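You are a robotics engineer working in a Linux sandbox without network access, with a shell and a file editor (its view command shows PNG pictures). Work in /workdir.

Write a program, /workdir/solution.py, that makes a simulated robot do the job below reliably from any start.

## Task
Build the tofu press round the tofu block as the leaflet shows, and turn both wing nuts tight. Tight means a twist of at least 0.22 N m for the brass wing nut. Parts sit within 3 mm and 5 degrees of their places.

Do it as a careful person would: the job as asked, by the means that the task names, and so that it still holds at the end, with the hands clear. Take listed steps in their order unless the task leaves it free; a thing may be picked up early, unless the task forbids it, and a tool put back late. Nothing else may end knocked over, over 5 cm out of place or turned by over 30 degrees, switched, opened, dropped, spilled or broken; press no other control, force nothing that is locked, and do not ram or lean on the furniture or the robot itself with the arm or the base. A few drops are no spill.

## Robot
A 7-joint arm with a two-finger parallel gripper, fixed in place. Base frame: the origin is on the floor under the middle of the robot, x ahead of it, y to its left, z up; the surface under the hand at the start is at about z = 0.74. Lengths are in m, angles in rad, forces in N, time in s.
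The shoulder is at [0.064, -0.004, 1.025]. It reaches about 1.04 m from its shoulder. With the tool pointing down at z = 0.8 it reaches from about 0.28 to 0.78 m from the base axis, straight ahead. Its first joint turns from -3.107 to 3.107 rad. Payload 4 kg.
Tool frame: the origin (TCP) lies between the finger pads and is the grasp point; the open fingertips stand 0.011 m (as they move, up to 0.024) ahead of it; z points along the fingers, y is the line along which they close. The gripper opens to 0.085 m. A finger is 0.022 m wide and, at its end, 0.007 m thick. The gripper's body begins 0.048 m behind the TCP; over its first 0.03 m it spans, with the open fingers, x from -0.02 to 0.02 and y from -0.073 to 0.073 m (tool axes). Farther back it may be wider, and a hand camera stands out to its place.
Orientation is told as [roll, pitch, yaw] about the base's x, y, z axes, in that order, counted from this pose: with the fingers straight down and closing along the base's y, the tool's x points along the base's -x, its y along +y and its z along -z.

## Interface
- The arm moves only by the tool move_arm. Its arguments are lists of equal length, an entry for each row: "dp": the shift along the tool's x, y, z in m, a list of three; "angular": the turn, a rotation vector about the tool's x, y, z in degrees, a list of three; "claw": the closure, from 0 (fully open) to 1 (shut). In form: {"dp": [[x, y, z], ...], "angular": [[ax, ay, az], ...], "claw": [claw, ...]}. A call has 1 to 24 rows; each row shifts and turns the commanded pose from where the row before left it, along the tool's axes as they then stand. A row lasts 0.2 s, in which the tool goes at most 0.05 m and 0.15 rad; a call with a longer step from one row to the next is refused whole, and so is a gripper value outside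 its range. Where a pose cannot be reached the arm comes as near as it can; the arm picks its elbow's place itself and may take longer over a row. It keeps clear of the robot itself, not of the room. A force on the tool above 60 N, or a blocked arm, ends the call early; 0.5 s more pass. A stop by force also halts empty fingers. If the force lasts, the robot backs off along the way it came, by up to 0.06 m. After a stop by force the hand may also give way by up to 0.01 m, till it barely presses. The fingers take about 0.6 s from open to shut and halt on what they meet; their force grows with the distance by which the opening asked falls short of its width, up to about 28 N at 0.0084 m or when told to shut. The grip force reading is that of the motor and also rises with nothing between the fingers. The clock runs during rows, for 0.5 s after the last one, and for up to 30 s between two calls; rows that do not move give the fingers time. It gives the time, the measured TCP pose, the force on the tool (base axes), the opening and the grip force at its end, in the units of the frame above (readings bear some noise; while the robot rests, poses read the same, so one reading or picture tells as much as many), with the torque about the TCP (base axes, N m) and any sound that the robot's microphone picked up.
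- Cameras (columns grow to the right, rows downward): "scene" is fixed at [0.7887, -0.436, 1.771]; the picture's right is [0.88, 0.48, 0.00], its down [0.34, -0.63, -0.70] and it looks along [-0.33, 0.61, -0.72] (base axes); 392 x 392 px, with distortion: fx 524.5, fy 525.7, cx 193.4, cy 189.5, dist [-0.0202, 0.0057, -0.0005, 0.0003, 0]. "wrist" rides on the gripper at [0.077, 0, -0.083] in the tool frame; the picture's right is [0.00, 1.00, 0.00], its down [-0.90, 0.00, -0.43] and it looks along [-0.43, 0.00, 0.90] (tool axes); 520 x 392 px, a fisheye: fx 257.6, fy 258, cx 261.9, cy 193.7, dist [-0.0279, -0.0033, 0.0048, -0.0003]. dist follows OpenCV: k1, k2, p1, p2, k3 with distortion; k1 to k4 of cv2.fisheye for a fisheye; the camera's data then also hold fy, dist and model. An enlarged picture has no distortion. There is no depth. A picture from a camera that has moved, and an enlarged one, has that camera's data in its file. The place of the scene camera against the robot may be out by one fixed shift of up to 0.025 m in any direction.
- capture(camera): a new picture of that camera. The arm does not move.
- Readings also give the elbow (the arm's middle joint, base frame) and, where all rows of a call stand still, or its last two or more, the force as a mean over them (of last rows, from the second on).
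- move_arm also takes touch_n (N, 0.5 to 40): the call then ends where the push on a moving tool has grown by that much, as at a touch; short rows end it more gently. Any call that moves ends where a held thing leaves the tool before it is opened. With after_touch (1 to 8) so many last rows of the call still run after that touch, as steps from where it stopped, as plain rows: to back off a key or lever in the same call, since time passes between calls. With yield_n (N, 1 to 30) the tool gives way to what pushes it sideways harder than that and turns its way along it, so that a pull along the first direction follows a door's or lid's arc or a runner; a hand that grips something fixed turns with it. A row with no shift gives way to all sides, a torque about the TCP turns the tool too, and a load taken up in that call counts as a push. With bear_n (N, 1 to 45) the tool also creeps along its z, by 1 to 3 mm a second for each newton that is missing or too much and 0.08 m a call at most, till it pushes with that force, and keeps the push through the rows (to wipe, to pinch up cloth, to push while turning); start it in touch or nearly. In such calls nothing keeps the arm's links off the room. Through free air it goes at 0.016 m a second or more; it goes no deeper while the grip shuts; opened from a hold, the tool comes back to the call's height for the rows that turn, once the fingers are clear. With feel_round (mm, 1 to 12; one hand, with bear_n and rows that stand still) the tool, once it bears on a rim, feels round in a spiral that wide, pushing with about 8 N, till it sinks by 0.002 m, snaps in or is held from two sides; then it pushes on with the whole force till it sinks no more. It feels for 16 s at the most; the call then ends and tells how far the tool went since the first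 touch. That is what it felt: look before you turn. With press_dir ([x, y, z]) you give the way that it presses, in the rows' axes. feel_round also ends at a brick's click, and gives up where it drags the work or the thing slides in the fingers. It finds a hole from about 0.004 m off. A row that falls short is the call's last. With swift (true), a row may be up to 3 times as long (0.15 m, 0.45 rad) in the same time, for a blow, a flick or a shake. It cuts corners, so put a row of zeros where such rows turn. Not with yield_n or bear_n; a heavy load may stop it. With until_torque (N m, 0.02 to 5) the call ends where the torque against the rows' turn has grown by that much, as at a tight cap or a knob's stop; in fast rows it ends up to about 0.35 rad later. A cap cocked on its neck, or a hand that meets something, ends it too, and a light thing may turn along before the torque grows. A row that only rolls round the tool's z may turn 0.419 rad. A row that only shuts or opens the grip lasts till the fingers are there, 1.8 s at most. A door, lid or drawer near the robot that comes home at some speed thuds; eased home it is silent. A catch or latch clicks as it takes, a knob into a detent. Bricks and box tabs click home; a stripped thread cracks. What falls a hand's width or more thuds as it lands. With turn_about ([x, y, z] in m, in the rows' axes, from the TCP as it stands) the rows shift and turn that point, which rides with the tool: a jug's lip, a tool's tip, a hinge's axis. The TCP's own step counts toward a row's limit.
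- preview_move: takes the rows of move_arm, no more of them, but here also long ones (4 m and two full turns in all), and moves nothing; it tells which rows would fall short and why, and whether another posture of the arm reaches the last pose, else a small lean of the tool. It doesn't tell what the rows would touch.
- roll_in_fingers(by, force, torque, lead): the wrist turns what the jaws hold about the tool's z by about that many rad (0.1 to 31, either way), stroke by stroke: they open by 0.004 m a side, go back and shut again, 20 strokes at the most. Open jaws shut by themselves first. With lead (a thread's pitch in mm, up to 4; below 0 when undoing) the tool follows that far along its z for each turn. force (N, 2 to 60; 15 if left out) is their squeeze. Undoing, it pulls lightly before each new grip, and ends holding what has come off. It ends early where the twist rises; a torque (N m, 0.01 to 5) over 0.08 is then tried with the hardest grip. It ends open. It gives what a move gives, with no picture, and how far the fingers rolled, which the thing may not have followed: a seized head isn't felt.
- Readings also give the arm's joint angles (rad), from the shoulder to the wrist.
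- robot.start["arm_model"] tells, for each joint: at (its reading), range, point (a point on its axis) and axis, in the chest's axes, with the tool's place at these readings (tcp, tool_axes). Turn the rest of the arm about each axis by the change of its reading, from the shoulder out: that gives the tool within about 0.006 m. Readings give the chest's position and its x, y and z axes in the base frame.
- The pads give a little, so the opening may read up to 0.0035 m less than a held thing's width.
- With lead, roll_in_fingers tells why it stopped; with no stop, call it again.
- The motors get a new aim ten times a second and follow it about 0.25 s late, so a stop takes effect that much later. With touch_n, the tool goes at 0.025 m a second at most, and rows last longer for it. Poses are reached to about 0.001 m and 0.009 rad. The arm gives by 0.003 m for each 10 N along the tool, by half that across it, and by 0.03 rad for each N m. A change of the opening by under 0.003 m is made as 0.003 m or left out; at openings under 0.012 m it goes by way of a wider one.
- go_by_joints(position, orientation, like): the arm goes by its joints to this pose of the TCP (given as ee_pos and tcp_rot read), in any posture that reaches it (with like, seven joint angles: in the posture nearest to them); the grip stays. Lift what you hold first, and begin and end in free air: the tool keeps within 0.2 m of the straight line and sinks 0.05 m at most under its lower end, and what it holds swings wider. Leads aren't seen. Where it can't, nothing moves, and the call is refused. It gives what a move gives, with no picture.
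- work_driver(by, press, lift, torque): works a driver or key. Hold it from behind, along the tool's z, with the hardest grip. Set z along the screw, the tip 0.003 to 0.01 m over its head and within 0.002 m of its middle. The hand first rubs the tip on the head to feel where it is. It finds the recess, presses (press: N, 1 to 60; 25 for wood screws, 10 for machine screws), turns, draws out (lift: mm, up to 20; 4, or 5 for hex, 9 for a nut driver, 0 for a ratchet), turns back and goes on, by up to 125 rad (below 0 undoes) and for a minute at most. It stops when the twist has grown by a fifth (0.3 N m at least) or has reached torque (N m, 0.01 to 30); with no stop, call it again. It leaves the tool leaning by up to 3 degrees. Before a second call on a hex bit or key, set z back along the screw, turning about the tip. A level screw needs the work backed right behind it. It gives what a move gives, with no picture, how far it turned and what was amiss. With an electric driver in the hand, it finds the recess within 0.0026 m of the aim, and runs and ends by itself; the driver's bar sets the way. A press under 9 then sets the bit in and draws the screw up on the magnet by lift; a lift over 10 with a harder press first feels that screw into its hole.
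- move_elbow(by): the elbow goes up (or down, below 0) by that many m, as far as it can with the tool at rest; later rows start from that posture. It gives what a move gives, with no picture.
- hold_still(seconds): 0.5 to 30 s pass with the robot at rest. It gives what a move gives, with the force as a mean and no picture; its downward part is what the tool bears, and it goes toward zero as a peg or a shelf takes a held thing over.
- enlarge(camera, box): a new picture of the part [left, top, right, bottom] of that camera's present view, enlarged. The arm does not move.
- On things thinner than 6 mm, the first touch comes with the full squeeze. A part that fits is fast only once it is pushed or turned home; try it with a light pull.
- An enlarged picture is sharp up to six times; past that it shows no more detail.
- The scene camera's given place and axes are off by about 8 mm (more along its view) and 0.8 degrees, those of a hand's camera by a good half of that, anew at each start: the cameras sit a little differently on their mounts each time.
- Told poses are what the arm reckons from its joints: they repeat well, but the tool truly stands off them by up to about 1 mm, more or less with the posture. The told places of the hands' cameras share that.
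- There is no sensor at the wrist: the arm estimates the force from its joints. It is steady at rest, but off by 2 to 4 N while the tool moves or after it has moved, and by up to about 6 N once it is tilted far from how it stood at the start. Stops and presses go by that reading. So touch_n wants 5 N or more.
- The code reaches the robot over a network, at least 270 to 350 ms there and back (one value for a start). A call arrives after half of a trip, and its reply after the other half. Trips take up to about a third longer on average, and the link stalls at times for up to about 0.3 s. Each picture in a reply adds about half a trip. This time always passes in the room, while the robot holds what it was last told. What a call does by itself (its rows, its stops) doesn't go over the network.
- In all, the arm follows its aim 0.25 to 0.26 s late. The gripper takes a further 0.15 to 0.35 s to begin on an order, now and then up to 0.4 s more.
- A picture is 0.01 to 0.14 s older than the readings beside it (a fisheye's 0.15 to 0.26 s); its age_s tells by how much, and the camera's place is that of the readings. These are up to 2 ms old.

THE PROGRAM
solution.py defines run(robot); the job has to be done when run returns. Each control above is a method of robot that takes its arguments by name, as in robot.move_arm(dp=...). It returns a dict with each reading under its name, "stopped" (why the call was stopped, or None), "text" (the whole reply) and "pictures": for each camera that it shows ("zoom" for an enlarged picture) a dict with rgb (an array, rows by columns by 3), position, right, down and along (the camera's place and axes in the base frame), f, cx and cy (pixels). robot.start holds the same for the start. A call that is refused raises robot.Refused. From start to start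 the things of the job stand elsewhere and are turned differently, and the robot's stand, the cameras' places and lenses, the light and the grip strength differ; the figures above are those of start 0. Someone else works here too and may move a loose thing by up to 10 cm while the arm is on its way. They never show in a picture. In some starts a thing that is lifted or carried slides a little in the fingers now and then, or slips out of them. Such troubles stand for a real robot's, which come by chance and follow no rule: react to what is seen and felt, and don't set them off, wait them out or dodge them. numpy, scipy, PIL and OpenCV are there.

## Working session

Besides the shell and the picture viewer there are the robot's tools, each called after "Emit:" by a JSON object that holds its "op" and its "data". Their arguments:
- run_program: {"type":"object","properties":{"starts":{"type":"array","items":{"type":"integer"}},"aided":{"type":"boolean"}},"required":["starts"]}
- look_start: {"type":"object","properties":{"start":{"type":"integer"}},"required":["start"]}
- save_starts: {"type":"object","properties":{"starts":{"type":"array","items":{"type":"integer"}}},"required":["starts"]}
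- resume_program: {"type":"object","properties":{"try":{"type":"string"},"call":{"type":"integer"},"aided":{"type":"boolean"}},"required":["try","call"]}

Start 0 reads:
clock: 0.0
ee_pos: [0.2727, 0.2585, 1.1389]
tcp_rot: [0.0, -0.002, 0.001]
wrist_force: [0.0, 0.0, 0.0]
wrist_torque: [0.0, 0.0, 0.0]
opening: 0.0851
gripper_force: 0.0
joint angles: [0.841, 0.049, -0.04, 1.511, 0.003, 1.581, 2.262]
elbow: [0.0779, 0.012, 1.4451]
chest position: [0.0001, 0.0002, 1.0248]
chest axes: [[1.0, 0.0, 0.0], [0.0, 1.0, 0.0], [0.0, 0.0, 1.0]]
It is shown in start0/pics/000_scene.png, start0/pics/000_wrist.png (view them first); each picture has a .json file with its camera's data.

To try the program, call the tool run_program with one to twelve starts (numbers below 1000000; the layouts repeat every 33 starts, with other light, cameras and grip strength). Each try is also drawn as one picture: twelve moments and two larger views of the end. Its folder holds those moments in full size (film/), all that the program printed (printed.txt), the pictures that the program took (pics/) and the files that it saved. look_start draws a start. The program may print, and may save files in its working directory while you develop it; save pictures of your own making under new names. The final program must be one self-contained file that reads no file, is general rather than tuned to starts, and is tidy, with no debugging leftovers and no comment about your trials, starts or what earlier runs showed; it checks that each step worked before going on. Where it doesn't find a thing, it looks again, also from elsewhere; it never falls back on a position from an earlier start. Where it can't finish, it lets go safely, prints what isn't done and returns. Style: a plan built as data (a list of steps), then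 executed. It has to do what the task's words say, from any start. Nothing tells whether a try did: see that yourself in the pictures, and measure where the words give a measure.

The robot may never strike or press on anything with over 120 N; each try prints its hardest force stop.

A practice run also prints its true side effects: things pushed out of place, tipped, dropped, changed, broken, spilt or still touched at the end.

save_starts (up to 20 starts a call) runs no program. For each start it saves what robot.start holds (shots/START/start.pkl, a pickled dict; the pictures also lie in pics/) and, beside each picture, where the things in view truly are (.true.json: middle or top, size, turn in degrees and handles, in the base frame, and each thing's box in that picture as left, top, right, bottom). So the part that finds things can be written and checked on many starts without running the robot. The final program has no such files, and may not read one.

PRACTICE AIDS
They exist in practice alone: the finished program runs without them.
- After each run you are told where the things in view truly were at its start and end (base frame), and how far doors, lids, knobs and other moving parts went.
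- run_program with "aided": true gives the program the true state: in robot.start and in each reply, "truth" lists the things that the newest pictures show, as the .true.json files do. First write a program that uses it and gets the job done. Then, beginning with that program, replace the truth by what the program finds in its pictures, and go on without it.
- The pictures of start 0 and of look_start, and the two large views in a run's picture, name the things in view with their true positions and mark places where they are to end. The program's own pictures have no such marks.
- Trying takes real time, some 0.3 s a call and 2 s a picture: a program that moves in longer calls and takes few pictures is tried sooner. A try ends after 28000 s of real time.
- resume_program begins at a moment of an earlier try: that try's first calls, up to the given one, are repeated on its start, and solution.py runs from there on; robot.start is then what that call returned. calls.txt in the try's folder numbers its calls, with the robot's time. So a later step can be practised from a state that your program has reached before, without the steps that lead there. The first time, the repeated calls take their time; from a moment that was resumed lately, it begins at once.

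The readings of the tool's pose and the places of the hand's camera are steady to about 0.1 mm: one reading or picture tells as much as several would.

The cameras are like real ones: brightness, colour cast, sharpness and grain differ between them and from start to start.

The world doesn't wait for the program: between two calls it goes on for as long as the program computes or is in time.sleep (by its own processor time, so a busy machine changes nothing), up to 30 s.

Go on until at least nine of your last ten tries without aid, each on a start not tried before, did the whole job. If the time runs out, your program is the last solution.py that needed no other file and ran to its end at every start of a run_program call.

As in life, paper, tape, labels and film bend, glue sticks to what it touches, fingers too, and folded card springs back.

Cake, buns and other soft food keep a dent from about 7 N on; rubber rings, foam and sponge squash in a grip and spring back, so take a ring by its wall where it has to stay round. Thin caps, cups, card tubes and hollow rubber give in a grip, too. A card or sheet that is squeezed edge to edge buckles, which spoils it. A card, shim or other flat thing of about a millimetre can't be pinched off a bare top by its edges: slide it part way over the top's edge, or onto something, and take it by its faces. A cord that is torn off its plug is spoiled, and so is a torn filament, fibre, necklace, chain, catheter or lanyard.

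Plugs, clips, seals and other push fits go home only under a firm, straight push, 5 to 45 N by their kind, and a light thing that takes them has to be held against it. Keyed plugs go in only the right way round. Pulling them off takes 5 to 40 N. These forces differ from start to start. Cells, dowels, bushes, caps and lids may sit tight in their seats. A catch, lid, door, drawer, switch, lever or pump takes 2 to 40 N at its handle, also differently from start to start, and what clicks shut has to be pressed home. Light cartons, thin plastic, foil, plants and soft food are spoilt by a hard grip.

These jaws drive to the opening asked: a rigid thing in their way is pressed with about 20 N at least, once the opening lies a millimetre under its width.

```bash
cd /workdir; ls -laR . | head -50; cat start0/pics/*.json; nproc; free -g; python3 -c "import cv2, scipy, numpy; print(cv2.__version__, scipy.__version__, numpy.__version__)"
```

```text
.:
total 16
drwxr-xr-x  4 agent agent 4096 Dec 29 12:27 .
drwxr-xr-x 22 root  root  4096 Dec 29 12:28 ..
drwxr-xr-x  2 agent agent 4096 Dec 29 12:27 pics
drwxr-xr-x  3 agent agent 4096 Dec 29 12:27 start0

./pics:
total 8
drwxr-xr-x 2 agent agent 4096 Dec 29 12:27 .
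drwxr-xr-x 4 agent agent 4096 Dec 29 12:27 ..

./start0:
total 12
drwxr-xr-x 3 agent agent 4096 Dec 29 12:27 .
drwxr-xr-x 4 agent agent 4096 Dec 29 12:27 ..
drwxr-xr-x 2 agent agent 4096 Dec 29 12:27 pics

./start0/pics:
total 536
drwxr-xr-x 2 agent agent   4096 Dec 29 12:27 .
drwxr-xr-x 3 agent agent   4096 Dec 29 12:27 ..
-rw-r--r-- 1 agent agent    275 Jan  1  1970 000_scene.json
-rw-r--r-- 1 agent agent 248381 Jan  1  1970 000_scene.png
-rw-r--r-- 1 agent agent    273 Jan  1  1970 000_wrist.json
-rw-r--r-- 1 agent agent 280692 Jan  1  1970 000_wrist.png
{"position": [0.7887, -0.436, 1.771], "right": [0.8787, 0.4774, 0.0], "down": [0.3416, -0.6289, -0.6984], "along": [-0.3334, 0.6137, -0.7157], "f": 524.5, "cx": 193.4, "cy": 189.5, "fy": 525.7, "dist": [-0.0202, 0.0057, -0.0005, 0.0003, 0], "model": "radial", "age_s": 0.112}{"position": [0.1961, 0.2583, 1.2218], "right": [-0.0025, 1.0, 0.0018], "down": [0.9025, 0.0015, 0.4305], "along": [0.4305, 0.0026, -0.9025], "f": 257.6, "cx": 261.9, "cy": 193.7, "fy": 258.0, "dist": [-0.0279, -0.0033, 0.0048, -0.0003], "model": "fisheye", "age_s": 0.192}2
               total        used        free      shared  buff/cache   available
Mem:               3           0           3           0           0           3
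Swap:              0           0           0
4.12.0 1.16.1 2.3.5
```

View /workdir/start0/pics/000_scene.png

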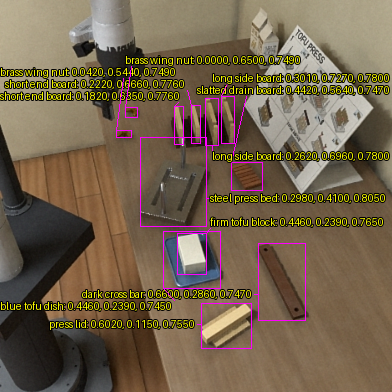

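View /workdir/start0/pics/000_wrist.png

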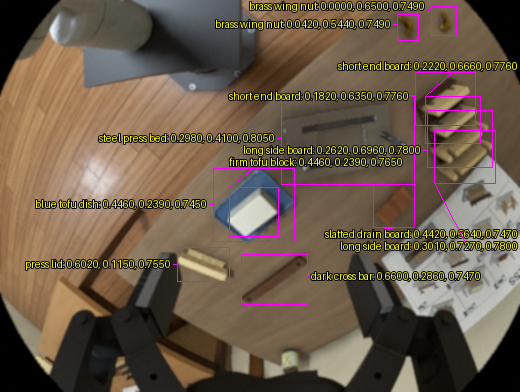

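Emit:
{"op": "save_starts", "data": {"starts": [0,1,2,3,4,5,6,7,8,9,10,11,12,13,14,15,16,17,18,19]}}

```text
shots/0: start.pkl, pics/000_scene.true.json, pics/000_wrist.true.json
shots/1: start.pkl, pics/000_scene.true.json, pics/000_wrist.true.json
shots/2: start.pkl, pics/000_scene.true.json, pics/000_wrist.true.json
shots/3: start.pkl, pics/000_scene.true.json, pics/000_wrist.true.json
shots/4: start.pkl, pics/000_scene.true.json, pics/000_wrist.true.json
shots/5: start.pkl, pics/000_scene.true.json, pics/000_wrist.true.json
shots/6: start.pkl, pics/000_scene.true.json, pics/000_wrist.true.json
shots/7: start.pkl, pics/000_scene.true.json, pics/000_wrist.true.json
shots/8: start.pkl, pics/000_scene.true.json, pics/000_wrist.true.json
shots/9: start.pkl, pics/000_scene.true.json, pics/000_wrist.true.json
shots/10: start.pkl, pics/000_scene.true.json, pics/000_wrist.true.json
shots/11: start.pkl, pics/000_scene.true.json, pics/000_wrist.true.json
shots/12: start.pkl, pics/000_scene.true.json, pics/000_wrist.true.json
shots/13: start.pkl, pics/000_scene.true.json, pics/000_wrist.true.json
shots/14: start.pkl, pics/000_scene.true.json, pics/000_wrist.true.json
shots/15: start.pkl, pics/000_scene.true.json, pics/000_wrist.true.json
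shots/16: start.pkl, pics/000_scene.true.json, pics/000_wrist.true.json
shots/17: start.pkl, pics/000_scene.true.json, pics/000_wrist.true.json
shots/18: start.pkl, pics/000_scene.true.json, pics/000_wrist.true.json
shots/19: start.pkl, pics/000_scene.true.json, pics/000_wrist.true.json
```

Emit:
{"op": "look_start", "data": {"start": 1}}

```text
clock: 0.0
ee_pos: [0.4519, 0.083, 1.1184]
tcp_rot: [0.0, 0.0, 0.0]
wrist_force: [0.0, 0.0, 0.0]
wrist_torque: [0.0, 0.0, 0.0]
opening: 0.0852
gripper_force: 0.0
joint angles: [-0.557, 0.408, -1.18, 1.365, 0.377, 1.611, 2.566]
elbow: [0.1919, -0.093, 1.4131]
chest position: [0.0001, 0.0001, 1.0247]
chest axes: [[1.0, 0.0, 0.0], [0.0, 1.0, 0.0], [0.0, 0.0, 1.0]]
pictures: runs/002_start1/pics/000_scene.png, runs/002_start1/pics/000_wrist.png
```

```bash
cd /workdir; ls -R shots/0 runs; cat shots/0/pics/000_scene.true.json; echo; cat shots/0/pics/000_wrist.true.json; python3 -c "
import pickle
d=pickle.load(open('shots/0/start.pkl','rb'))
for k,v in d.items():
    if k=='pictures':
        for c,p in v.items(): print(c,{a:(b if a!='rgb' else b.shape) for a,b in p.items()})
    else: print(k,':',v)
"
```

```text
runs:
002_start1

runs/002_start1:
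pics

runs/002_start1/pics:
000_scene.json
000_scene.png
000_wrist.json
000_wrist.png

shots/0:
pics
start.pkl

shots/0/pics:
000_scene.json
000_scene.png
000_scene.true.json
000_wrist.json
000_wrist.png
000_wrist.true.json
{"time_s": 0.0, "things": [{"name": "steel press bed", "centre": [0.298, 0.41, 0.805], "size": [0.21, 0.124, 0.131], "yaw": 103.0, "tilt": 0, "foot_top_z": [0.74, 0.871], "box": [140, 137, 206, 226]}, {"name": "slatted drain board", "centre": [0.442, 0.564, 0.747], "size": [0.092, 0.052, 0.014], "yaw": 142.0, "tilt": 0, "foot_top_z": [0.74, 0.754], "box": [231, 162, 262, 190]}, {"name": "firm tofu block", "centre": [0.446, 0.239, 0.765], "size": [0.088, 0.052, 0.04], "yaw": -48.0, "tilt": 0, "foot_top_z": [0.745, 0.785], "box": [177, 233, 206, 274]}, {"name": "long side board", "centre": [0.262, 0.696, 0.78], "size": [0.144, 0.012, 0.068], "yaw": -53.0, "tilt": 0, "foot_top_z": [0.746, 0.814], "box": [205, 98, 218, 145]}, {"name": "long side board", "centre": [0.301, 0.727, 0.78], "size": [0.144, 0.012, 0.068], "yaw": -53.0, "tilt": 0, "foot_top_z": [0.746, 0.814], "box": [221, 96, 234, 143]}, {"name": "short end board", "centre": [0.182, 0.635, 0.776], "size": [0.108, 0.012, 0.06], "yaw": -53.0, "tilt": 0, "foot_top_z": [0.746, 0.806], "box": [174, 106, 183, 144]}, {"name": "short end board", "centre": [0.222, 0.666, 0.776], "size": [0.108, 0.012, 0.06], "yaw": -53.0, "tilt": 0, "foot_top_z": [0.746, 0.806], "box": [191, 105, 200, 143]}, {"name": "press lid", "centre": [0.602, 0.115, 0.755], "size": [0.122, 0.057, 0.03], "yaw": -116.0, "tilt": 0, "foot_top_z": [0.74, 0.77], "box": [201, 303, 251, 348]}, {"name": "dark cross bar", "centre": [0.66, 0.286, 0.747], "size": [0.208, 0.028, 0.014], "yaw": -44.0, "tilt": 0, "foot_top_z": [0.74, 0.754], "box":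 [258, 243, 305, 320]}, {"name": "brass wing nut", "centre": [0.042, 0.544, 0.749], "size": [0.046, 0.018, 0.024], "yaw": 25.0, "tilt": 90, "foot_top_z": [0.74, 0.758], "box": [116, 130, 131, 137]}, {"name": "brass wing nut", "centre": [0.0, 0.65, 0.749], "size": [0.046, 0.018, 0.024], "yaw": -8.0, "tilt": 90, "foot_top_z": [0.74, 0.758], "box": [125, 107, 137, 117]}, {"name": "blue tofu dish", "centre": [0.446, 0.239, 0.745], "size": [0.15, 0.11, 0.011], "yaw": -45.0, "tilt": 0, "foot_top_z": [0.74, 0.751], "box": [163, 231, 220, 288]}]}
{"time_s": 0.0, "things": [{"name": "steel press bed", "centre": [0.298, 0.41, 0.805], "size": [0.21, 0.124, 0.131], "yaw": 103.0, "tilt": 0, "foot_top_z": [0.74, 0.871], "box": [281, 95, 414, 184]}, {"name": "slatted drain board", "centre": [0.442, 0.564, 0.747], "size": [0.092, 0.052, 0.014], "yaw": 142.0, "tilt": 0, "foot_top_z": [0.74, 0.754], "box": [373, 184, 414, 227]}, {"name": "firm tofu block", "centre": [0.446, 0.239, 0.765], "size": [0.088, 0.052, 0.04], "yaw": -48.0, "tilt": 0, "foot_top_z": [0.745, 0.785], "box": [229, 187, 278, 236]}, {"name": "long side board", "centre": [0.262, 0.696, 0.78], "size": [0.144, 0.012, 0.068], "yaw": -53.0, "tilt": 0, "foot_top_z": [0.746, 0.814], "box": [427, 110, 492, 167]}, {"name": "long side board", "centre": [0.301, 0.727, 0.78], "size": [0.144, 0.012, 0.068], "yaw": -53.0, "tilt": 0, "foot_top_z": [0.746, 0.814], "box": [434, 130, 495, 183]}, {"name": "short end board", "centre": [0.182, 0.635, 0.776], "size": [0.108, 0.012, 0.06], "yaw": -53.0, "tilt": 0, "foot_top_z": [0.746, 0.806], "box": [415, 72, 475, 125]}, {"name": "short end board", "centre": [0.222, 0.666, 0.776], "size": [0.108, 0.012, 0.06], "yaw": -53.0, "tilt": 0, "foot_top_z": [0.746, 0.806], "box": [425, 96, 480, 143]},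 {"name": "press lid", "centre": [0.602, 0.115, 0.755], "size": [0.122, 0.057, 0.03], "yaw": -116.0, "tilt": 0, "foot_top_z": [0.74, 0.77], "box": [177, 247, 229, 281]}, {"name": "dark cross bar", "centre": [0.66, 0.286, 0.747], "size": [0.208, 0.028, 0.014], "yaw": -44.0, "tilt": 0, "foot_top_z": [0.74, 0.754], "box": [241, 254, 307, 304]}, {"name": "brass wing nut", "centre": [0.042, 0.544, 0.749], "size": [0.046, 0.018, 0.024], "yaw": 25.0, "tilt": 90, "foot_top_z": [0.74, 0.758], "box": [397, 14, 418, 40]}, {"name": "brass wing nut", "centre": [0.0, 0.65, 0.749], "size": [0.046, 0.018, 0.024], "yaw": -8.0, "tilt": 90, "foot_top_z": [0.74, 0.758], "box": [431, 6, 456, 35]}, {"name": "blue tofu dish", "centre": [0.446, 0.239, 0.745], "size": [0.15, 0.11, 0.011], "yaw": -45.0, "tilt": 0, "foot_top_z": [0.74, 0.751], "box": [213, 168, 294, 241]}]}stopped : None
text : clock: 0.0
ee_pos: [0.2727, 0.2585, 1.1389]
tcp_rot: [0.0, -0.002, 0.001]
wrist_force: [0.0, 0.0, 0.0]
wrist_torque: [0.0, 0.0, 0.0]
opening: 0.0851
gripper_force: 0.0
joint angles: [0.841, 0.049, -0.04, 1.511, 0.003, 1.581, 2.262]
elbow: [0.0779, 0.012, 1.4451]
chest position: [0.0001, 0.0002, 1.0248]
chest axes: [[1.0, 0.0, 0.0], [0.0, 1.0, 0.0], [0.0, 0.0, 1.0]]
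clock : 0.0
ee_pos : [0.2727, 0.2585, 1.1389]
tcp_rot : [0.0, -0.002, 0.001]
wrist_force : [0.0, 0.0, 0.0]
wrist_torque : [0.0, 0.0, 0.0]
opening : 0.0851
gripper_force : 0.0
joint angles : [0.841, 0.049, -0.04, 1.511, 0.003, 1.581, 2.262]
elbow : [0.0779, 0.012, 1.4451]
chest position : [0.0001, 0.0002, 1.0248]
chest axes : [[1.0, 0.0, 0.0], [0.0, 1.0, 0.0], [0.0, 0.0, 1.0]]
scene {'position': array([ 0.7887, -0.436 ,  1.771 ]), 'right': array([0.8787, 0.4774, 0.    ]), 'down': array([ 0.3416, -0.6289, -0.6984]), 'along': array([-0.3334,  0.6137, -0.7157]), 'f': 524.5, 'cx': 193.4, 'cy': 189.5, 'fy': 525.7, 'dist': array([-0.0202,  0.0057, -0.0005,  0.0003,  0.    ]), 'model': 'radial', 'age_s': 0.112, 'rgb': (392, 392, 3)}
wrist {'position': array([0.1961, 0.2583, 1.2218]), 'right': array([-0.0025,  1.    ,  0.0018]), 'down': array([0.9025, 0.0015, 0.4305]), 'along': array([ 0.4305,  0.0026, -0.9025]), 'f': 257.6, 'cx': 261.9, 'cy': 193.7, 'fy': 258.0, 'dist': array([-0.0279, -0.0033,  0.0048, -0.0003]), 'model': 'fisheye', 'age_s': 0.192, 'rgb': (392, 520, 3)}
arm_model : {'at': [0.84177, 0.04922, -0.03962, 1.51111, 0.00279, 1.58057, 2.26142], 'range': [[-3.05433, 3.05433], [-2.19911, 2.19911], [-3.05433, 3.05433], [0.03491, 2.53073], [-3.05433, 3.05433], [-2.04204, 2.04204], [-3.05433, 3.05433]], 'point': [[0.06, 0.0, -0.1284], [0.064, -0.0036, 0.0], [0.0757, -0.0001, 0.2101], [0.0776, 0.0117, 0.4203], [0.2053, 0.1765, 0.4225], [0.2725, 0.2584, 0.4236], [0.2726, 0.2585, 0.2561]], 'axis': [[0.0, 0.0, 1.0], [-0.7458, 0.6662, 0.0], [-0.0327, -0.0367, -0.9988], [-0.7716, 0.6361, 0.002], [-0.6361, -0.7716, -0.0105], [-0.7716, 0.6361, -0.0008], [-0.001, -0.0001, 1.0]], 'slides': [False, False, False, False, False, False, False], 'tcp': [0.2727, 0.2585, 0.1141], 'tool_axes':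 [[-1.0, -0.0011, -0.001], [-0.0011, 1.0, 0.0001], [0.001, 0.0001, -1.0]]}
```

View /workdir/runs/002_start1/pics/000_scene.png

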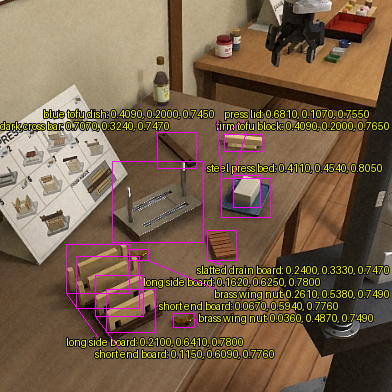

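Emit:
{"op": "save_starts", "data": {"starts": [20,21,22,23,24,25,26,27,28,29,30,31,32]}}

```text
shots/20: start.pkl, pics/000_scene.true.json, pics/000_wrist.true.json
shots/21: start.pkl, pics/000_scene.true.json, pics/000_wrist.true.json
shots/22: start.pkl, pics/000_scene.true.json, pics/000_wrist.true.json
shots/23: start.pkl, pics/000_scene.true.json, pics/000_wrist.true.json
shots/24: start.pkl, pics/000_scene.true.json, pics/000_wrist.true.json
shots/25: start.pkl, pics/000_scene.true.json, pics/000_wrist.true.json
shots/26: start.pkl, pics/000_scene.true.json, pics/000_wrist.true.json
shots/27: start.pkl, pics/000_scene.true.json, pics/000_wrist.true.json
shots/28: start.pkl, pics/000_scene.true.json, pics/000_wrist.true.json
shots/29: start.pkl, pics/000_scene.true.json, pics/000_wrist.true.json
shots/30: start.pkl, pics/000_scene.true.json, pics/000_wrist.true.json
shots/31: start.pkl, pics/000_scene.true.json, pics/000_wrist.true.json
shots/32: start.pkl, pics/000_scene.true.json, pics/000_wrist.true.json
```

```bash
cd /workdir; mkdir -p dev out; cat > dev/mos.py <<'E'
import pickle,cv2,numpy as np,json
for cam in ['scene','wrist']:
  for k,rng in enumerate([range(0,12),range(12,24),range(24,33)]):
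    ims=[]
    for s in rng:
        d=pickle.load(open(f'shots/{s}/start.pkl','rb'))
        im=d['pictures'][cam]['rgb'][:,:,::-1].copy()
        cv2.putText(im,str(s),(5,20),0,0.7,(0,255,255),2)
        ims.append(im)
    while len(ims)%4: ims.append(np.zeros_like(ims[0]))
    cv2.imwrite(f'out/mos_{cam}_{k}.png',np.vstack([np.hstack(ims[i:i+4]) for i in range(0,len(ims),4)]))
E
python3 dev/mos.py
```

```text
(no output)
```

View /workdir/out/mos_scene_0.png

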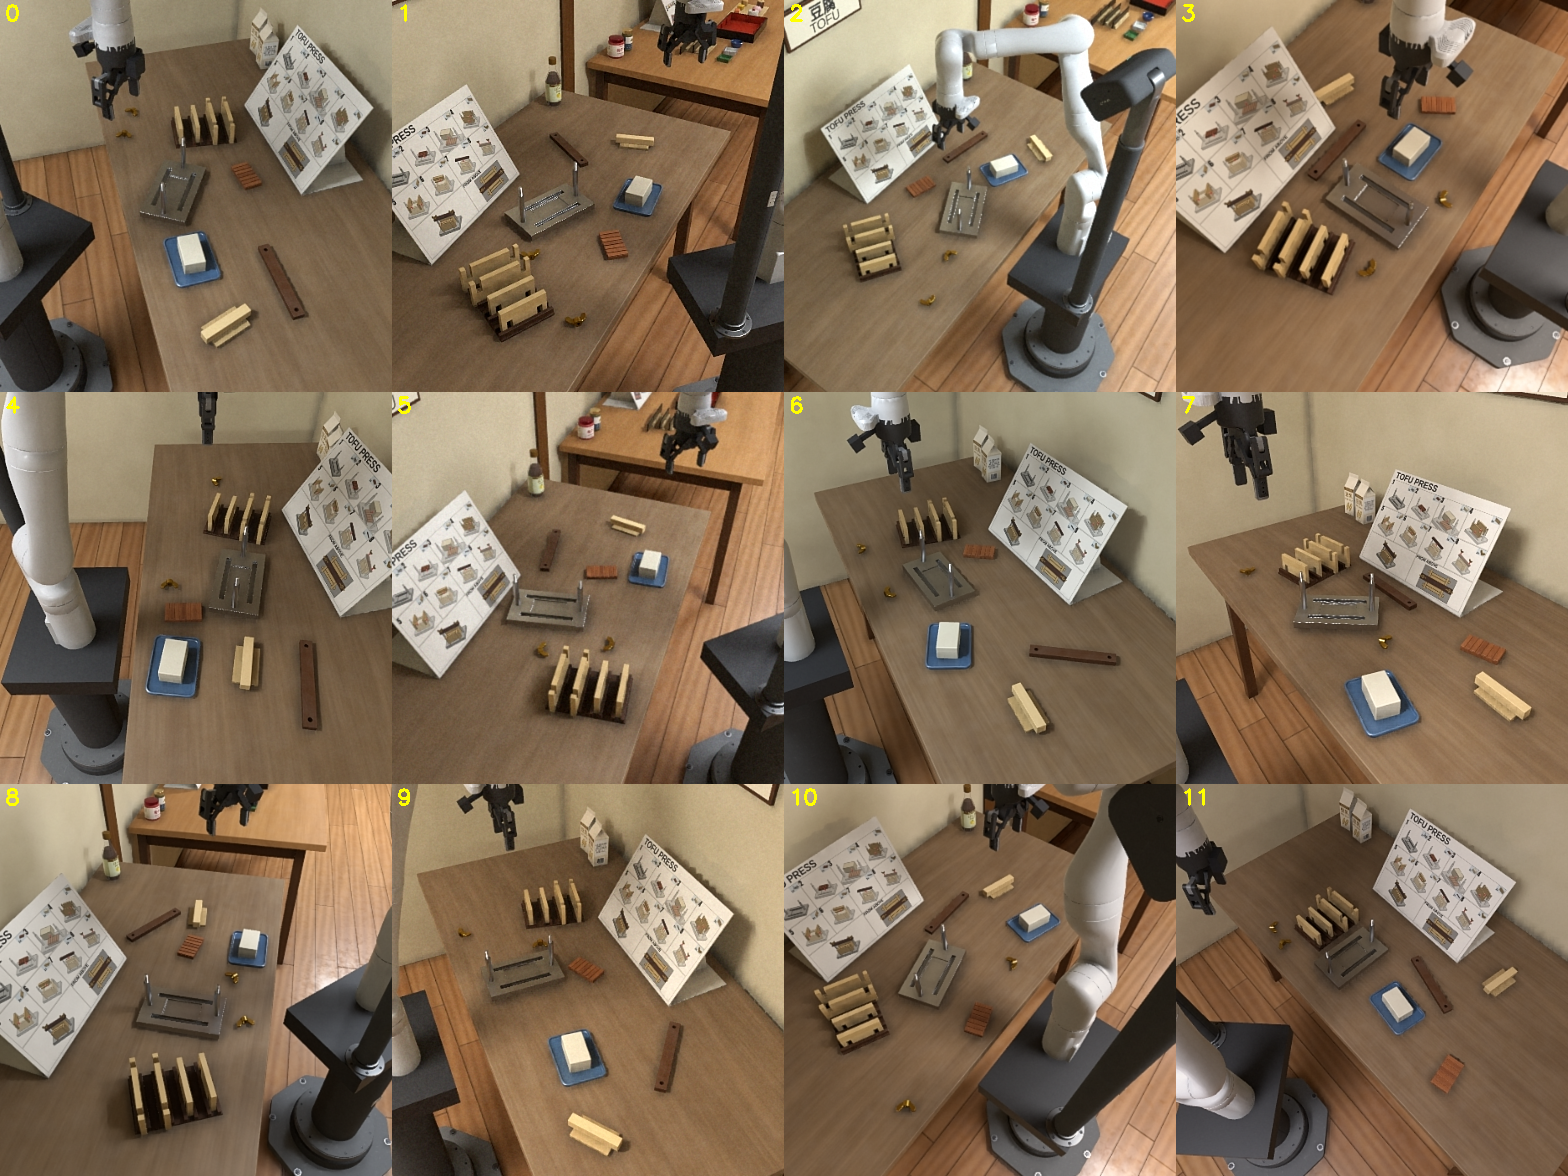

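View /workdir/out/mos_wrist_0.png

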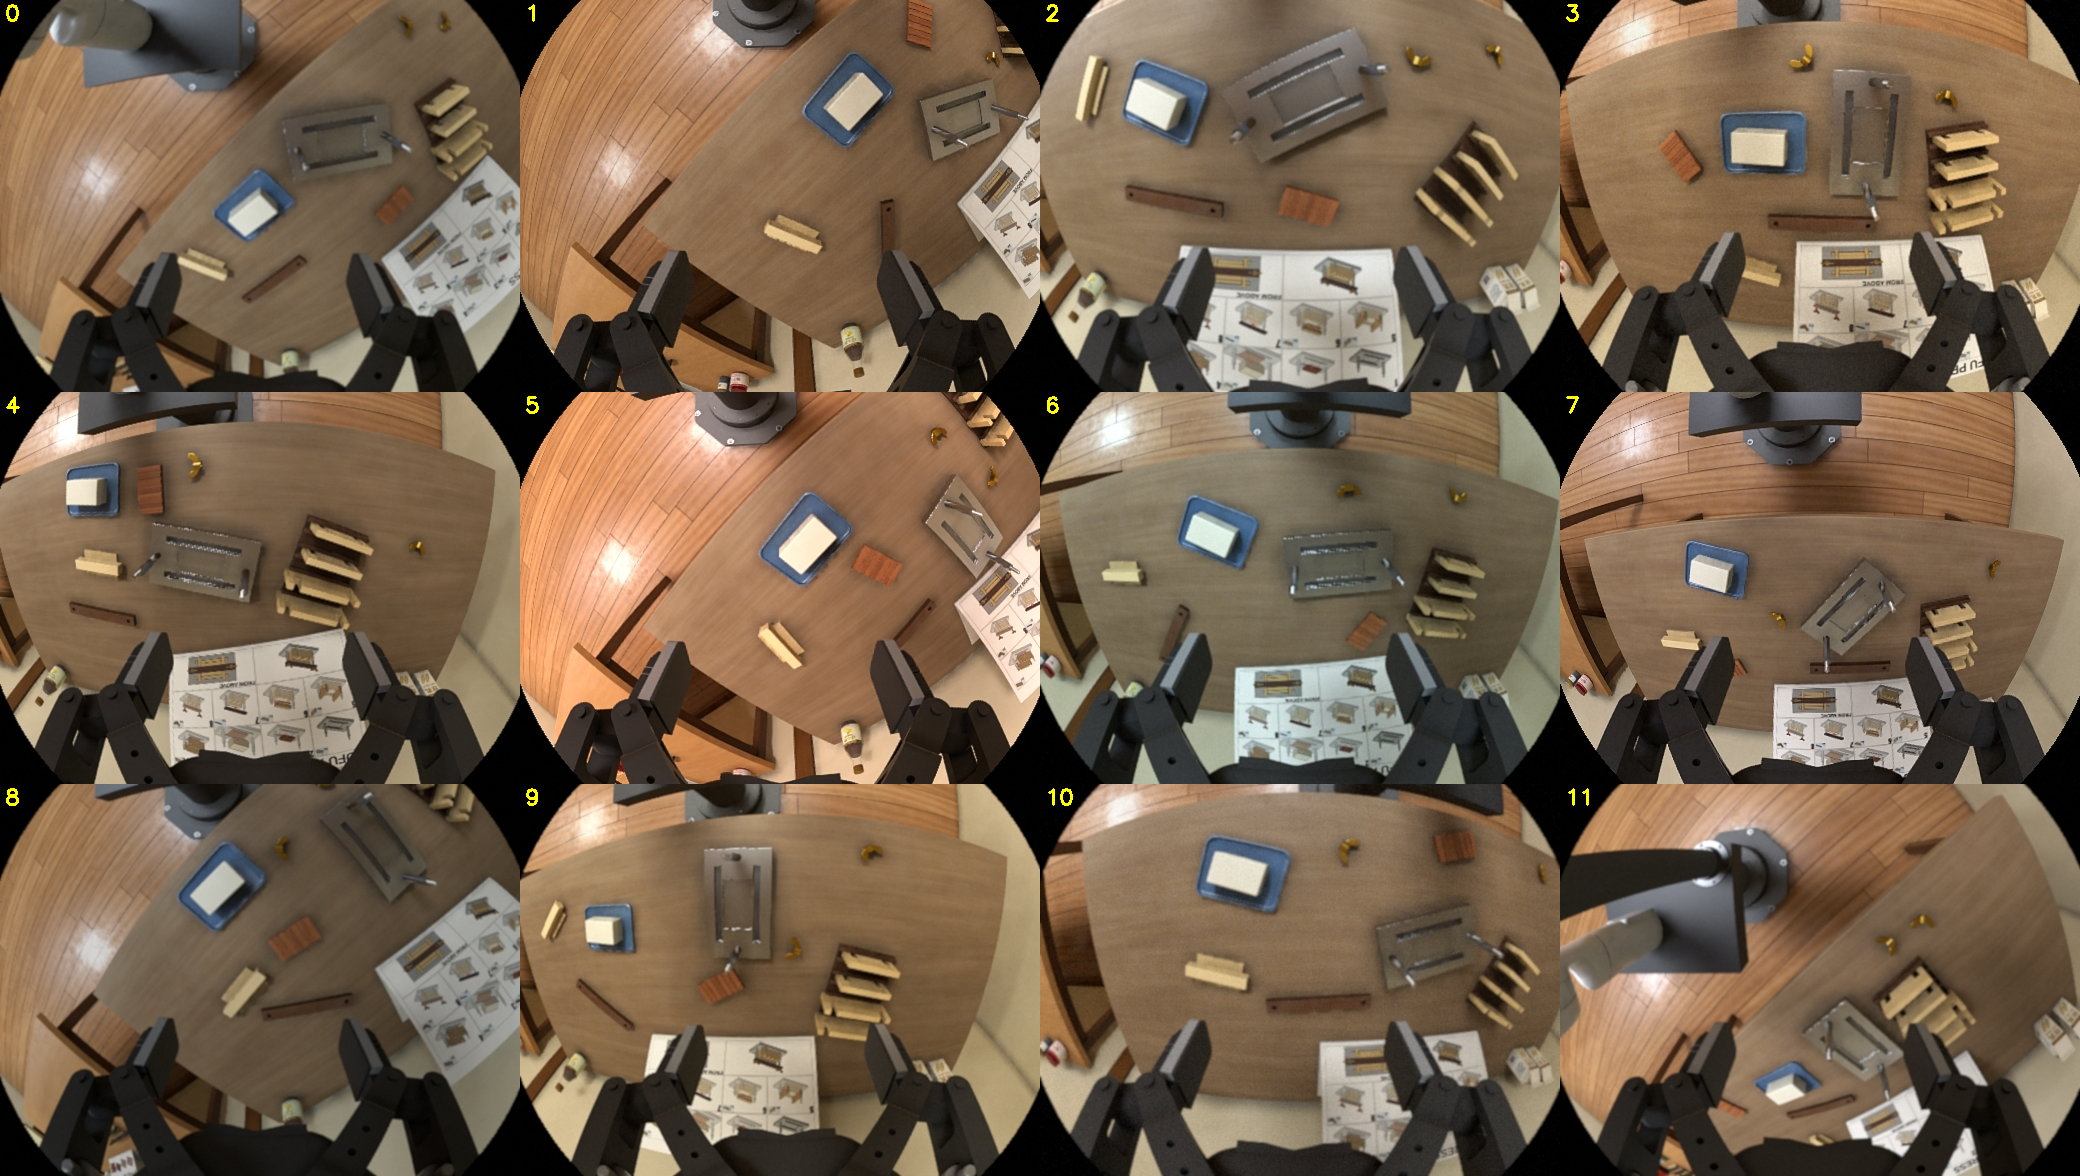

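```bash
cd /workdir; cat > dev/tab.py <<'E'
import pickle,numpy as np,json
for s in range(33):
    d=pickle.load(open(f'shots/{s}/start.pkl','rb'))
    T=json.load(open(f'shots/{s}/pics/000_scene.true.json'))['things']
    W=json.load(open(f'shots/{s}/pics/000_wrist.true.json'))['things']
    sh={'steel press bed':'bed','slatted drain board':'dr','firm tofu block':'tofu','long side board':'L','short end board':'S','press lid':'lid','dark cross bar':'bar','brass wing nut':'nut','blue tofu dish':'dish'}
    print(s,len(T),len(W),'ee',d['ee_pos'],'cam',np.round(d['pictures']['scene']['position'],2),'z',T[0]['foot_top_z'][0])
    print('   ',' '.join(f"{sh.get(t['name'],t['name'])}({t['centre'][0]:.2f},{t['centre'][1]:.2f},{t['yaw']:.0f})" for t in T if t['name']!='blue tofu dish'))
E
python3 dev/tab.py | head -40; python3 - <<'E'
import json,collections
S=collections.defaultdict(collections.Counter)
for s in range(33):
    for t in json.load(open(f'/workdir/shots/{s}/pics/000_scene.true.json'))['things']:
        S[t['name']][(tuple(t['size']),t['tilt'])]+=1
for k,v in S.items(): print(k,dict(v))
E
```

```text
0 12 12 ee [0.2727, 0.2585, 1.1389] cam [ 0.79 -0.44  1.77] z 0.74
    bed(0.30,0.41,103) dr(0.44,0.56,142) tofu(0.45,0.24,-48) L(0.26,0.70,-53) L(0.30,0.73,-53) S(0.18,0.64,-53) S(0.22,0.67,-53) lid(0.60,0.12,-116) bar(0.66,0.29,-44) nut(0.04,0.54,25) nut(0.00,0.65,-8)
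1 12 12 ee [0.4519, 0.083, 1.1184] cam [-0.67  0.66  1.61] z 0.74
    bed(0.41,0.45,114) dr(0.24,0.33,-3) tofu(0.41,0.20,-40) L(0.16,0.62,-72) L(0.21,0.64,-72) S(0.07,0.59,-72) S(0.12,0.61,-72) lid(0.68,0.11,-117) bar(0.71,0.32,13) nut(0.26,0.54,89) nut(0.04,0.49,92)
2 14 14 ee [0.4701, 0.092, 1.0506] cam [-0.24  0.97  2.14] z 0.74
    bed(0.42,0.10,116) dr(0.60,0.10,-107) tofu(0.41,-0.13,-120) L(0.57,0.39,-124) L(0.61,0.36,-124) S(0.49,0.44,-124) S(0.53,0.41,-124) lid(0.36,-0.30,-29) bar(0.59,-0.15,80) nut(0.35,0.27,-104) nut(0.30,0.44,60) leaflet(0.79,0.06,-91) board rack(0.55,0.40,-124)
3 14 14 ee [0.4332, 0.1546, 1.0761] cam [0.22 0.57 1.64] z 0.74
    bed(0.45,0.23,-2) dr(0.48,-0.12,-148) tofu(0.46,0.05,-95) L(0.53,0.42,-77) L(0.58,0.43,-77) S(0.44,0.40,-77) S(0.48,0.41,-77) lid(0.74,-0.00,-108) bar(0.62,0.15,88) nut(0.32,0.12,-44) nut(0.37,0.37,79) board rack(0.51,0.41,-77) leaflet(0.76,0.31,-90)
4 12 12 ee [0.3781, 0.2608, 1.1251] cam [ 0.33 -0.54  1.57] z 0.74
    bed(0.47,0.15,-102) dr(0.32,0.05,180) tofu(0.30,-0.09,-99) L(0.51,0.38,-107) L(0.56,0.36,-107) S(0.41,0.41,-107) S(0.46,0.39,-107) lid(0.46,-0.10,-100) bar(0.59,-0.14,-98) nut(0.43,0.60,68) nut(0.28,0.14,0) board rack(0.48,0.38,-107)
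5 12 12 ee [0.4332, 0.155, 1.1088] cam [-0.5   0.84  1.71] z 0.74
    bed(0.43,0.55,58) dr(0.52,0.34,-114) tofu(0.48,0.20,-41) L(0.15,0.58,-37) L(0.18,0.62,-37) S(0.09,0.50,-37) S(0.12,0.54,-37) lid(0.70,0.15,35) bar(0.69,0.44,-32) nut(0.25,0.45,138) nut(0.31,0.61,-13)
6 12 12 ee [0.3765, 0.005, 1.1381] cam [ 0.1 -1.   1.7] z 0.74
    bed(0.47,0.08,-84) dr(0.64,0.16,147) tofu(0.41,-0.16,-117) L(0.56,0.33,-99) L(0.61,0.32,-99) S(0.46,0.34,-99) S(0.51,0.34,-99) lid(0.49,-0.42,-92) bar(0.67,-0.32,146) nut(0.33,0.09,101) nut(0.32,0.33,-97)
7 11 11 ee [0.3484, 0.1424, 1.153] cam [ 0.1  -0.56  1.4 ] z 0.74
    bed(0.56,0.21,140) dr(0.75,-0.11,-73) tofu(0.46,-0.09,-108) L(0.65,0.46,-79) L(0.70,0.47,-79) S(0.56,0.44,-79) S(0.60,0.45,-79) lid(0.66,-0.23,90) bar(0.73,0.22,90) nut(0.58,0.04,35) nut(0.45,0.56,165)
8 12 12 ee [0.439, 0.2314, 1.138] cam [-0.27  0.79  1.56] z 0.74
    bed(0.30,0.45,45) dr(0.50,0.30,-55) tofu(0.40,0.15,-47) L(0.12,0.62,-20) L(0.14,0.66,-20) S(0.09,0.52,-20) S(0.10,0.57,-20) lid(0.62,0.20,142) bar(0.66,0.34,101) nut(0.33,0.27,-175) nut(0.18,0.34,-112)
9 11 11 ee [0.4405, 0.2411, 1.1346] cam [ 0.14 -0.89  1.79] z 0.74
    bed(0.43,0.15,178) dr(0.60,0.10,116) tofu(0.45,-0.17,-99) L(0.64,0.39,-102) L(0.69,0.38,-102) S(0.54,0.41,-102) S(0.59,0.40,-102) lid(0.41,-0.37,126) bar(0.66,-0.25,49) nut(0.32,0.40,122) nut(0.52,0.26,-19)
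10 12 12 ee [0.4093, -0.2095, 1.0989] cam [0.   0.43 1.63] z 0.74
    bed(0.47,0.04,108) dr(0.27,0.08,-71) tofu(0.35,-0.31,-109) L(0.57,0.27,-115) L(0.61,0.25,-115) S(0.48,0.31,-115) S(0.52,0.29,-115) lid(0.53,-0.37,76) bar(0.60,-0.17,-86) nut(0.31,-0.13,150) nut(0.26,0.36,-144)
11 11 11 ee [0.0377, 0.3736, 1.104] cam [ 0.41 -0.13  1.67] z 0.74
    bed(0.33,0.45,-135) dr(0.61,0.09,56) tofu(0.47,0.29,-56) L(0.25,0.61,-43) L(0.29,0.64,-43) S(0.18,0.53,-43) S(0.22,0.57,-43) lid(0.80,0.39,-142) bar(0.58,0.37,117) nut(0.10,0.50,48) nut(0.06,0.56,94)
12 11 11 ee [0.1989, 0.3193, 1.1552] cam [0.29 0.8  1.53] z 0.74
    bed(0.56,0.08,-32) dr(0.53,-0.18,-171) tofu(0.36,-0.25,-88) L(0.50,0.32,-97) L(0.55,0.32,-97) S(0.40,0.34,-97) S(0.45,0.33,-97) lid(0.58,-0.34,101) bar(0.68,-0.23,-82) nut(0.31,0.28,-174) nut(0.34,0.49,-104)
13 11 11 ee [0.3587, 0.1119, 1.1566] cam [0.21 0.62 1.71] z 0.74
    bed(0.60,0.10,-51) dr(0.34,0.08,-131) tofu(0.41,-0.13,-82) L(0.63,0.40,-76) L(0.68,0.41,-76) S(0.53,0.37,-76) S(0.58,0.38,-76) lid(0.67,-0.23,106) bar(0.55,-0.20,-71) nut(0.38,0.24,-53) nut(0.41,0.52,-103)
14 12 12 ee [0.3605, 0.2852, 1.0791] cam [ 0.09 -0.65  1.47] z 0.74
    bed(0.39,0.13,9) dr(0.60,-0.30,119) tofu(0.36,-0.08,-95) L(0.50,0.37,-66) L(0.55,0.40,-66) S(0.41,0.33,-66) S(0.46,0.35,-66) lid(0.30,-0.24,-152) bar(0.57,0.08,111) nut(0.66,0.39,-126) nut(0.30,0.35,115) board rack(0.48,0.36,-66)
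15 12 12 ee [0.4295, 0.1638, 1.1092] cam [-0.08  0.51  1.68] z 0.74
    bed(0.34,0.30,171) dr(0.52,0.45,-165) tofu(0.50,0.14,-42) L(0.34,0.67,-47) L(0.37,0.70,-47) S(0.26,0.60,-47) S(0.30,0.63,-47) lid(0.71,0.07,-46) bar(0.73,0.25,-16) nut(0.26,0.46,-153) nut(0.10,0.50,16)
16 12 12 ee [0.4159, -0.2216, 1.1492] cam [-0.08 -0.6   1.52] z 0.74
    bed(0.53,0.13,-23) dr(0.49,-0.12,75) tofu(0.35,-0.18,-109) L(0.64,0.34,-82) L(0.69,0.35,-82) S(0.54,0.33,-82) S(0.59,0.34,-82) lid(0.61,-0.26,-45) bar(0.73,-0.28,-82) nut(0.34,0.05,132) nut(0.53,0.46,95)
17 12 12 ee [0.4184, 0.1914, 1.0651] cam [ 0.3  -0.44  1.66] z 0.74
    bed(0.52,0.17,27) dr(0.62,-0.01,-132) tofu(0.45,-0.14,-94) L(0.52,0.36,-88) L(0.57,0.36,-88) S(0.42,0.36,-88) S(0.47,0.36,-88) lid(0.45,-0.31,163) bar(0.64,-0.21,78) nut(0.30,0.31,147) nut(0.62,0.36,105) board rack(0.50,0.36,-88)
18 12 12 ee [0.3208, 0.329, 1.0868] cam [-0.04 -0.55  1.44] z 0.74
    bed(0.45,0.11,101) dr(0.45,-0.06,-165) tofu(0.36,-0.23,-102) L(0.64,0.31,-87) L(0.69,0.32,-87) S(0.54,0.31,-87) S(0.59,0.31,-87) lid(0.52,-0.31,-60) bar(0.56,-0.07,91) nut(0.35,0.28,115) nut(0.48,0.46,-161) board rack(0.61,0.31,-87)
19 13 13 ee [0.2612, 0.378, 1.0902] cam [ 0.63 -0.25  1.96] z 0.74
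    bed(0.26,0.46,-138) dr(0.51,0.56,-24) tofu(0.45,0.19,-45) L(0.18,0.60,-41) L(0.22,0.64,-41) S(0.12,0.53,-41) S(0.15,0.57,-41) lid(0.57,0.28,-54) bar(0.65,0.35,-48) nut(0.32,0.32,-22) nut(0.14,0.74,-109) board rack(0.17,0.59,-41)
steel press bed {((0.21, 0.124, 0.131), 0): 33}
slatted drain board {((0.092, 0.052, 0.014), 0): 33}
firm tofu block {((0.088, 0.052, 0.04), 0): 33}
long side board {((0.144, 0.012, 0.068), 0): 66}
short end board {((0.108, 0.012, 0.06), 0): 66}
press lid {((0.122, 0.057, 0.03), 0): 33}
dark cross bar {((0.208, 0.028, 0.014), 0): 33}
brass wing nut {((0.046, 0.018, 0.024), 90): 66}
blue tofu dish {((0.15, 0.11, 0.011), 0): 19}
leaflet {((0.42, 0.193, 0.265), 0): 2}
board rack {((0.13, 0.188, 0.018), 0): 13}Exception ignored on flushing sys.stdout:
BrokenPipeError: [Errno 32] Broken pipe
```

```bash
cd /workdir; cat > dev/base.py <<'E'
import numpy as np, cv2, pickle
from scipy.spatial.transform import Rotation as Rot
R0=np.diag([-1.,1.,-1.])
def rpy2R(rpy): return Rot.from_euler('xyz',rpy).as_matrix()@R0
def Rz(a): return Rot.from_euler('z',a).as_matrix()
class Arm:
    def __init__(s,robot):
        s.r=robot; s.last=robot.start; s.p=np.array(robot.start['ee_pos']); s.R=rpy2R(robot.start['tcp_rot']); s.claw=0.; s.log=[]
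    def note(s,tag,r):
        s.log.append((tag,r)); s.last=r
    def go(s,p,R=None,claw=None,step=0.045,**kw):
        p=np.array(p,float); R=s.R if R is None else R
        if claw is not None: s.claw=claw
        rv=Rot.from_matrix(s.R.T@R).as_rotvec()
        n=int(max(1,np.ceil(np.linalg.norm(p-s.p)/step),np.ceil(np.linalg.norm(rv)/0.14)))
        d=(p-s.p)/n; rows=[]; Rc=s.R
        for i in range(n):
            rows.append((Rc.T@d,np.degrees(rv/n))); Rc=Rc@Rot.from_rotvec(rv/n).as_matrix()
        for i in range(0,n,24):
            q=rows[i:i+24]
            r=s.r.move_arm(dp=[a.tolist() for a,b in q],angular=[b.tolist() for a,b in q],claw=[s.claw]*len(q),**kw)
            s.note('move',r)
        s.p,s.R=p,R
        return r
    def save(s):
        pickle.dump(s.log,open('log.pkl','wb'))
E
cat dev/base.py > solution.py; cat >> solution.py <<'E'
def run(robot):
    a=Arm(robot)
    r=robot.enlarge(camera='scene',box=[30,60,170,200]); a.note('z',r); print(r['text']); print({k:v for k,v in r['pictures']['zoom'].items() if k!='rgb'}, r['pictures']['zoom']['rgb'].shape)
    R=Rot.from_euler('y',-0.35).as_matrix()@Rz(np.pi)@R0
    r=a.go([0.5,0.06,1.1],Rz(np.pi/2)@R0); print(r['text'], list(r.keys()), list(r['pictures']))
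    R=Rot.from_euler('y',-0.35).as_matrix()@R0
    r=a.go([0.55,0.06,1.1],R); print(r['text'])
    r=a.go([0.62,0.06,1.02],R); print(r['text'])
    r=robot.capture(camera='wrist'); a.note('c',r);print(r['text'])
    for box in ([100,60,420,330],[100,60,260,200],[260,60,420,200],[100,180,260,330],[260,180,420,330]):
        r=robot.enlarge(camera='wrist',box=box); a.note('z',r); print(r['text']); print({k:v for k,v in r['pictures']['zoom'].items() if k!='rgb'}, r['pictures']['zoom']['rgb'].shape)
    a.save()
E
```

```text
(no output)
```

Emit:
{"op": "run_program", "data": {"starts": [2], "aided": true}}

```text
start 2: the program ran to its end; ended at 10 s after 10 calls; force stops 0; side effects: none; picture: runs/004_start2/film.png
truly, at the start (base frame, m): steel press bed middle [0.417, 0.099, 0.805], turned 116.0 degrees; slatted drain board middle [0.601, 0.104, 0.747], turned -107.0 degrees; firm tofu block middle [0.411, -0.133, 0.765], turned -120.0 degrees; long side board middle [0.57, 0.385, 0.78], turned -124.0 degrees; long side board middle [0.612, 0.357, 0.78], turned -124.0 degrees; short end board middle [0.487, 0.441, 0.776], turned -124.0 degrees; short end board middle [0.529, 0.413, 0.776], turned -124.0 degrees; press lid middle [0.357, -0.296, 0.755], turned -29.0 degrees; dark cross bar middle [0.591, -0.147, 0.747], turned 80.0 degrees; brass wing nut middle [0.348, 0.27, 0.749], turned -104.0 degrees; brass wing nut middle [0.301, 0.436, 0.749], turned 60.0 degrees; blue tofu dish middle [0.411, -0.133, 0.745], turned -117.0 degrees; leaflet middle [0.794, 0.058, 0.873], turned -91.0 degrees; board rack middle [0.549, 0.399, 0.749], turned -124.0 degrees
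truly, at the end (base frame, m): steel press bed middle [0.417, 0.099, 0.805], turned 116.0 degrees; slatted drain board middle [0.601, 0.104, 0.747], turned -107.0 degrees; firm tofu block middle [0.411, -0.133, 0.765], turned -120.0 degrees; long side board middle [0.57, 0.385, 0.78], turned -124.0 degrees; long side board middle [0.612, 0.357, 0.78], turned -124.0 degrees; short end board middle [0.487, 0.441, 0.776], turned -124.0 degrees; short end board middle [0.529, 0.413, 0.776], turned -124.0 degrees; press lid middle [0.357, -0.296, 0.755], turned -29.0 degrees; dark cross bar middle [0.591, -0.147, 0.747], turned 80.0 degrees; brass wing nut middle [0.348, 0.27, 0.749], turned -104.0 degrees; brass wing nut middle [0.301, 0.436, 0.749], turned 60.0 degrees; leaflet middle [0.794, 0.058, 0.873], turned -91.0 degrees; blue tofu dish middle [0.411, -0.133, 0.745], turned -117.0 degrees
'joint angles', 'elbow', 'out of reach, approached as far as the arm can', "joints allow a turn about the tool's z of", 'chest position', 'chest axes', 'truth', 'pictures'] []
clock: 6.2
ee_pos: [0.5323, 0.0456, 1.0831]
tcp_rot: [0.002, -0.349, -0.529]
wrist_force: [-0.7, 0.5, 0.3]
wrist_torque: [-0.18, -0.09, 0.07]
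opening: 0.0852
gripper_force: 0.1
joint angles: [-0.623, 0.672, -1.593, 1.541, 1.019, 1.571, 1.672]
elbow: [0.2609, -0.16, 1.358]
joints allow a turn about the tool's z of: [5.236, -1.571]
chest position: [0.0002, -0.0, 1.0246]
chest axes: [[1.0, 0.0, 0.0], [0.0, 1.0, 0.0], [0.0, 0.0, 1.0]]
clock: 7.6
ee_pos: [0.5937, 0.011, 1.0028]
tcp_rot: [0.0, -0.347, -0.529]
wrist_force: [-1.2, 0.8, -0.4]
wrist_torque: [-0.4, -0.11, 0.07]
opening: 0.0852
gripper_force: 0.1
joint angles: [-0.597, 0.836, -1.461, 1.555, 1.176, 1.452, 1.693]
elbow: [0.308, -0.1821, 1.3118]
joints allow a turn about the tool's z of: [5.236, -1.396]
chest position: [0.0002, -0.0, 1.0246]
chest axes: [[1.0, 0.0, 0.0], [0.0, 1.0, 0.0], [0.0, 0.0, 1.0]]
taken
1.21 times; it has an f, cx and cy of its own
{'position': array([0.5061, 0.061 , 1.0543]), 'right': array([0.504 , 0.8637, 0.0011]), 'down': array([ 0.6053, -0.354 ,  0.7129]), 'along': array([ 0.6162, -0.3587, -0.7012]), 'f': 311.2, 'cx': 264.2, 'cy': 257.0, 'age_s': 0.196} (520, 520, 3)
2.41 times; it has an f, cx and cy of its own
{'position': array([0.5061, 0.0611, 1.0544]), 'right': array([0.504 , 0.8637, 0.001 ]), 'down': array([ 0.6053, -0.3539,  0.713 ]), 'along': array([ 0.6162, -0.3587, -0.7012]), 'f': 620.9, 'cx': 524.4, 'cy': 467.1, 'age_s': 0.194} (520, 520, 3)
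2.45 times; it has an f, cx and cy of its own
{'position': array([0.5061, 0.061 , 1.0543]), 'right': array([0.504 , 0.8637, 0.0009]), 'down': array([ 0.6054, -0.354 ,  0.7129]), 'along': array([ 0.6161, -0.3587, -0.7013]), 'f': 630.3, 'cx': 5.1, 'cy': 468.1, 'age_s': 0.182} (520, 520, 3)
2.40 times; it has an f, cx and cy of its own
{'position': array([0.5061, 0.061 , 1.0543]), 'right': array([0.504 , 0.8637, 0.0009]), 'down': array([ 0.6054, -0.354 ,  0.7128]), 'along': array([ 0.616 , -0.3587, -0.7013]), 'f': 617.4, 'cx': 524.3, 'cy': 58.6, 'age_s': 0.203} (520, 520, 3)
2.43 times; it has an f, cx and cy of its own
{'position': array([0.5061, 0.0611, 1.0543]), 'right': array([0.504 , 0.8637, 0.001 ]), 'down': array([ 0.6054, -0.354 ,  0.7128]), 'along': array([ 0.616 , -0.3587, -0.7014]), 'f': 626.7, 'cx': 5.1, 'cy': 57.7, 'age_s': 0.191} (520, 520, 3)
```

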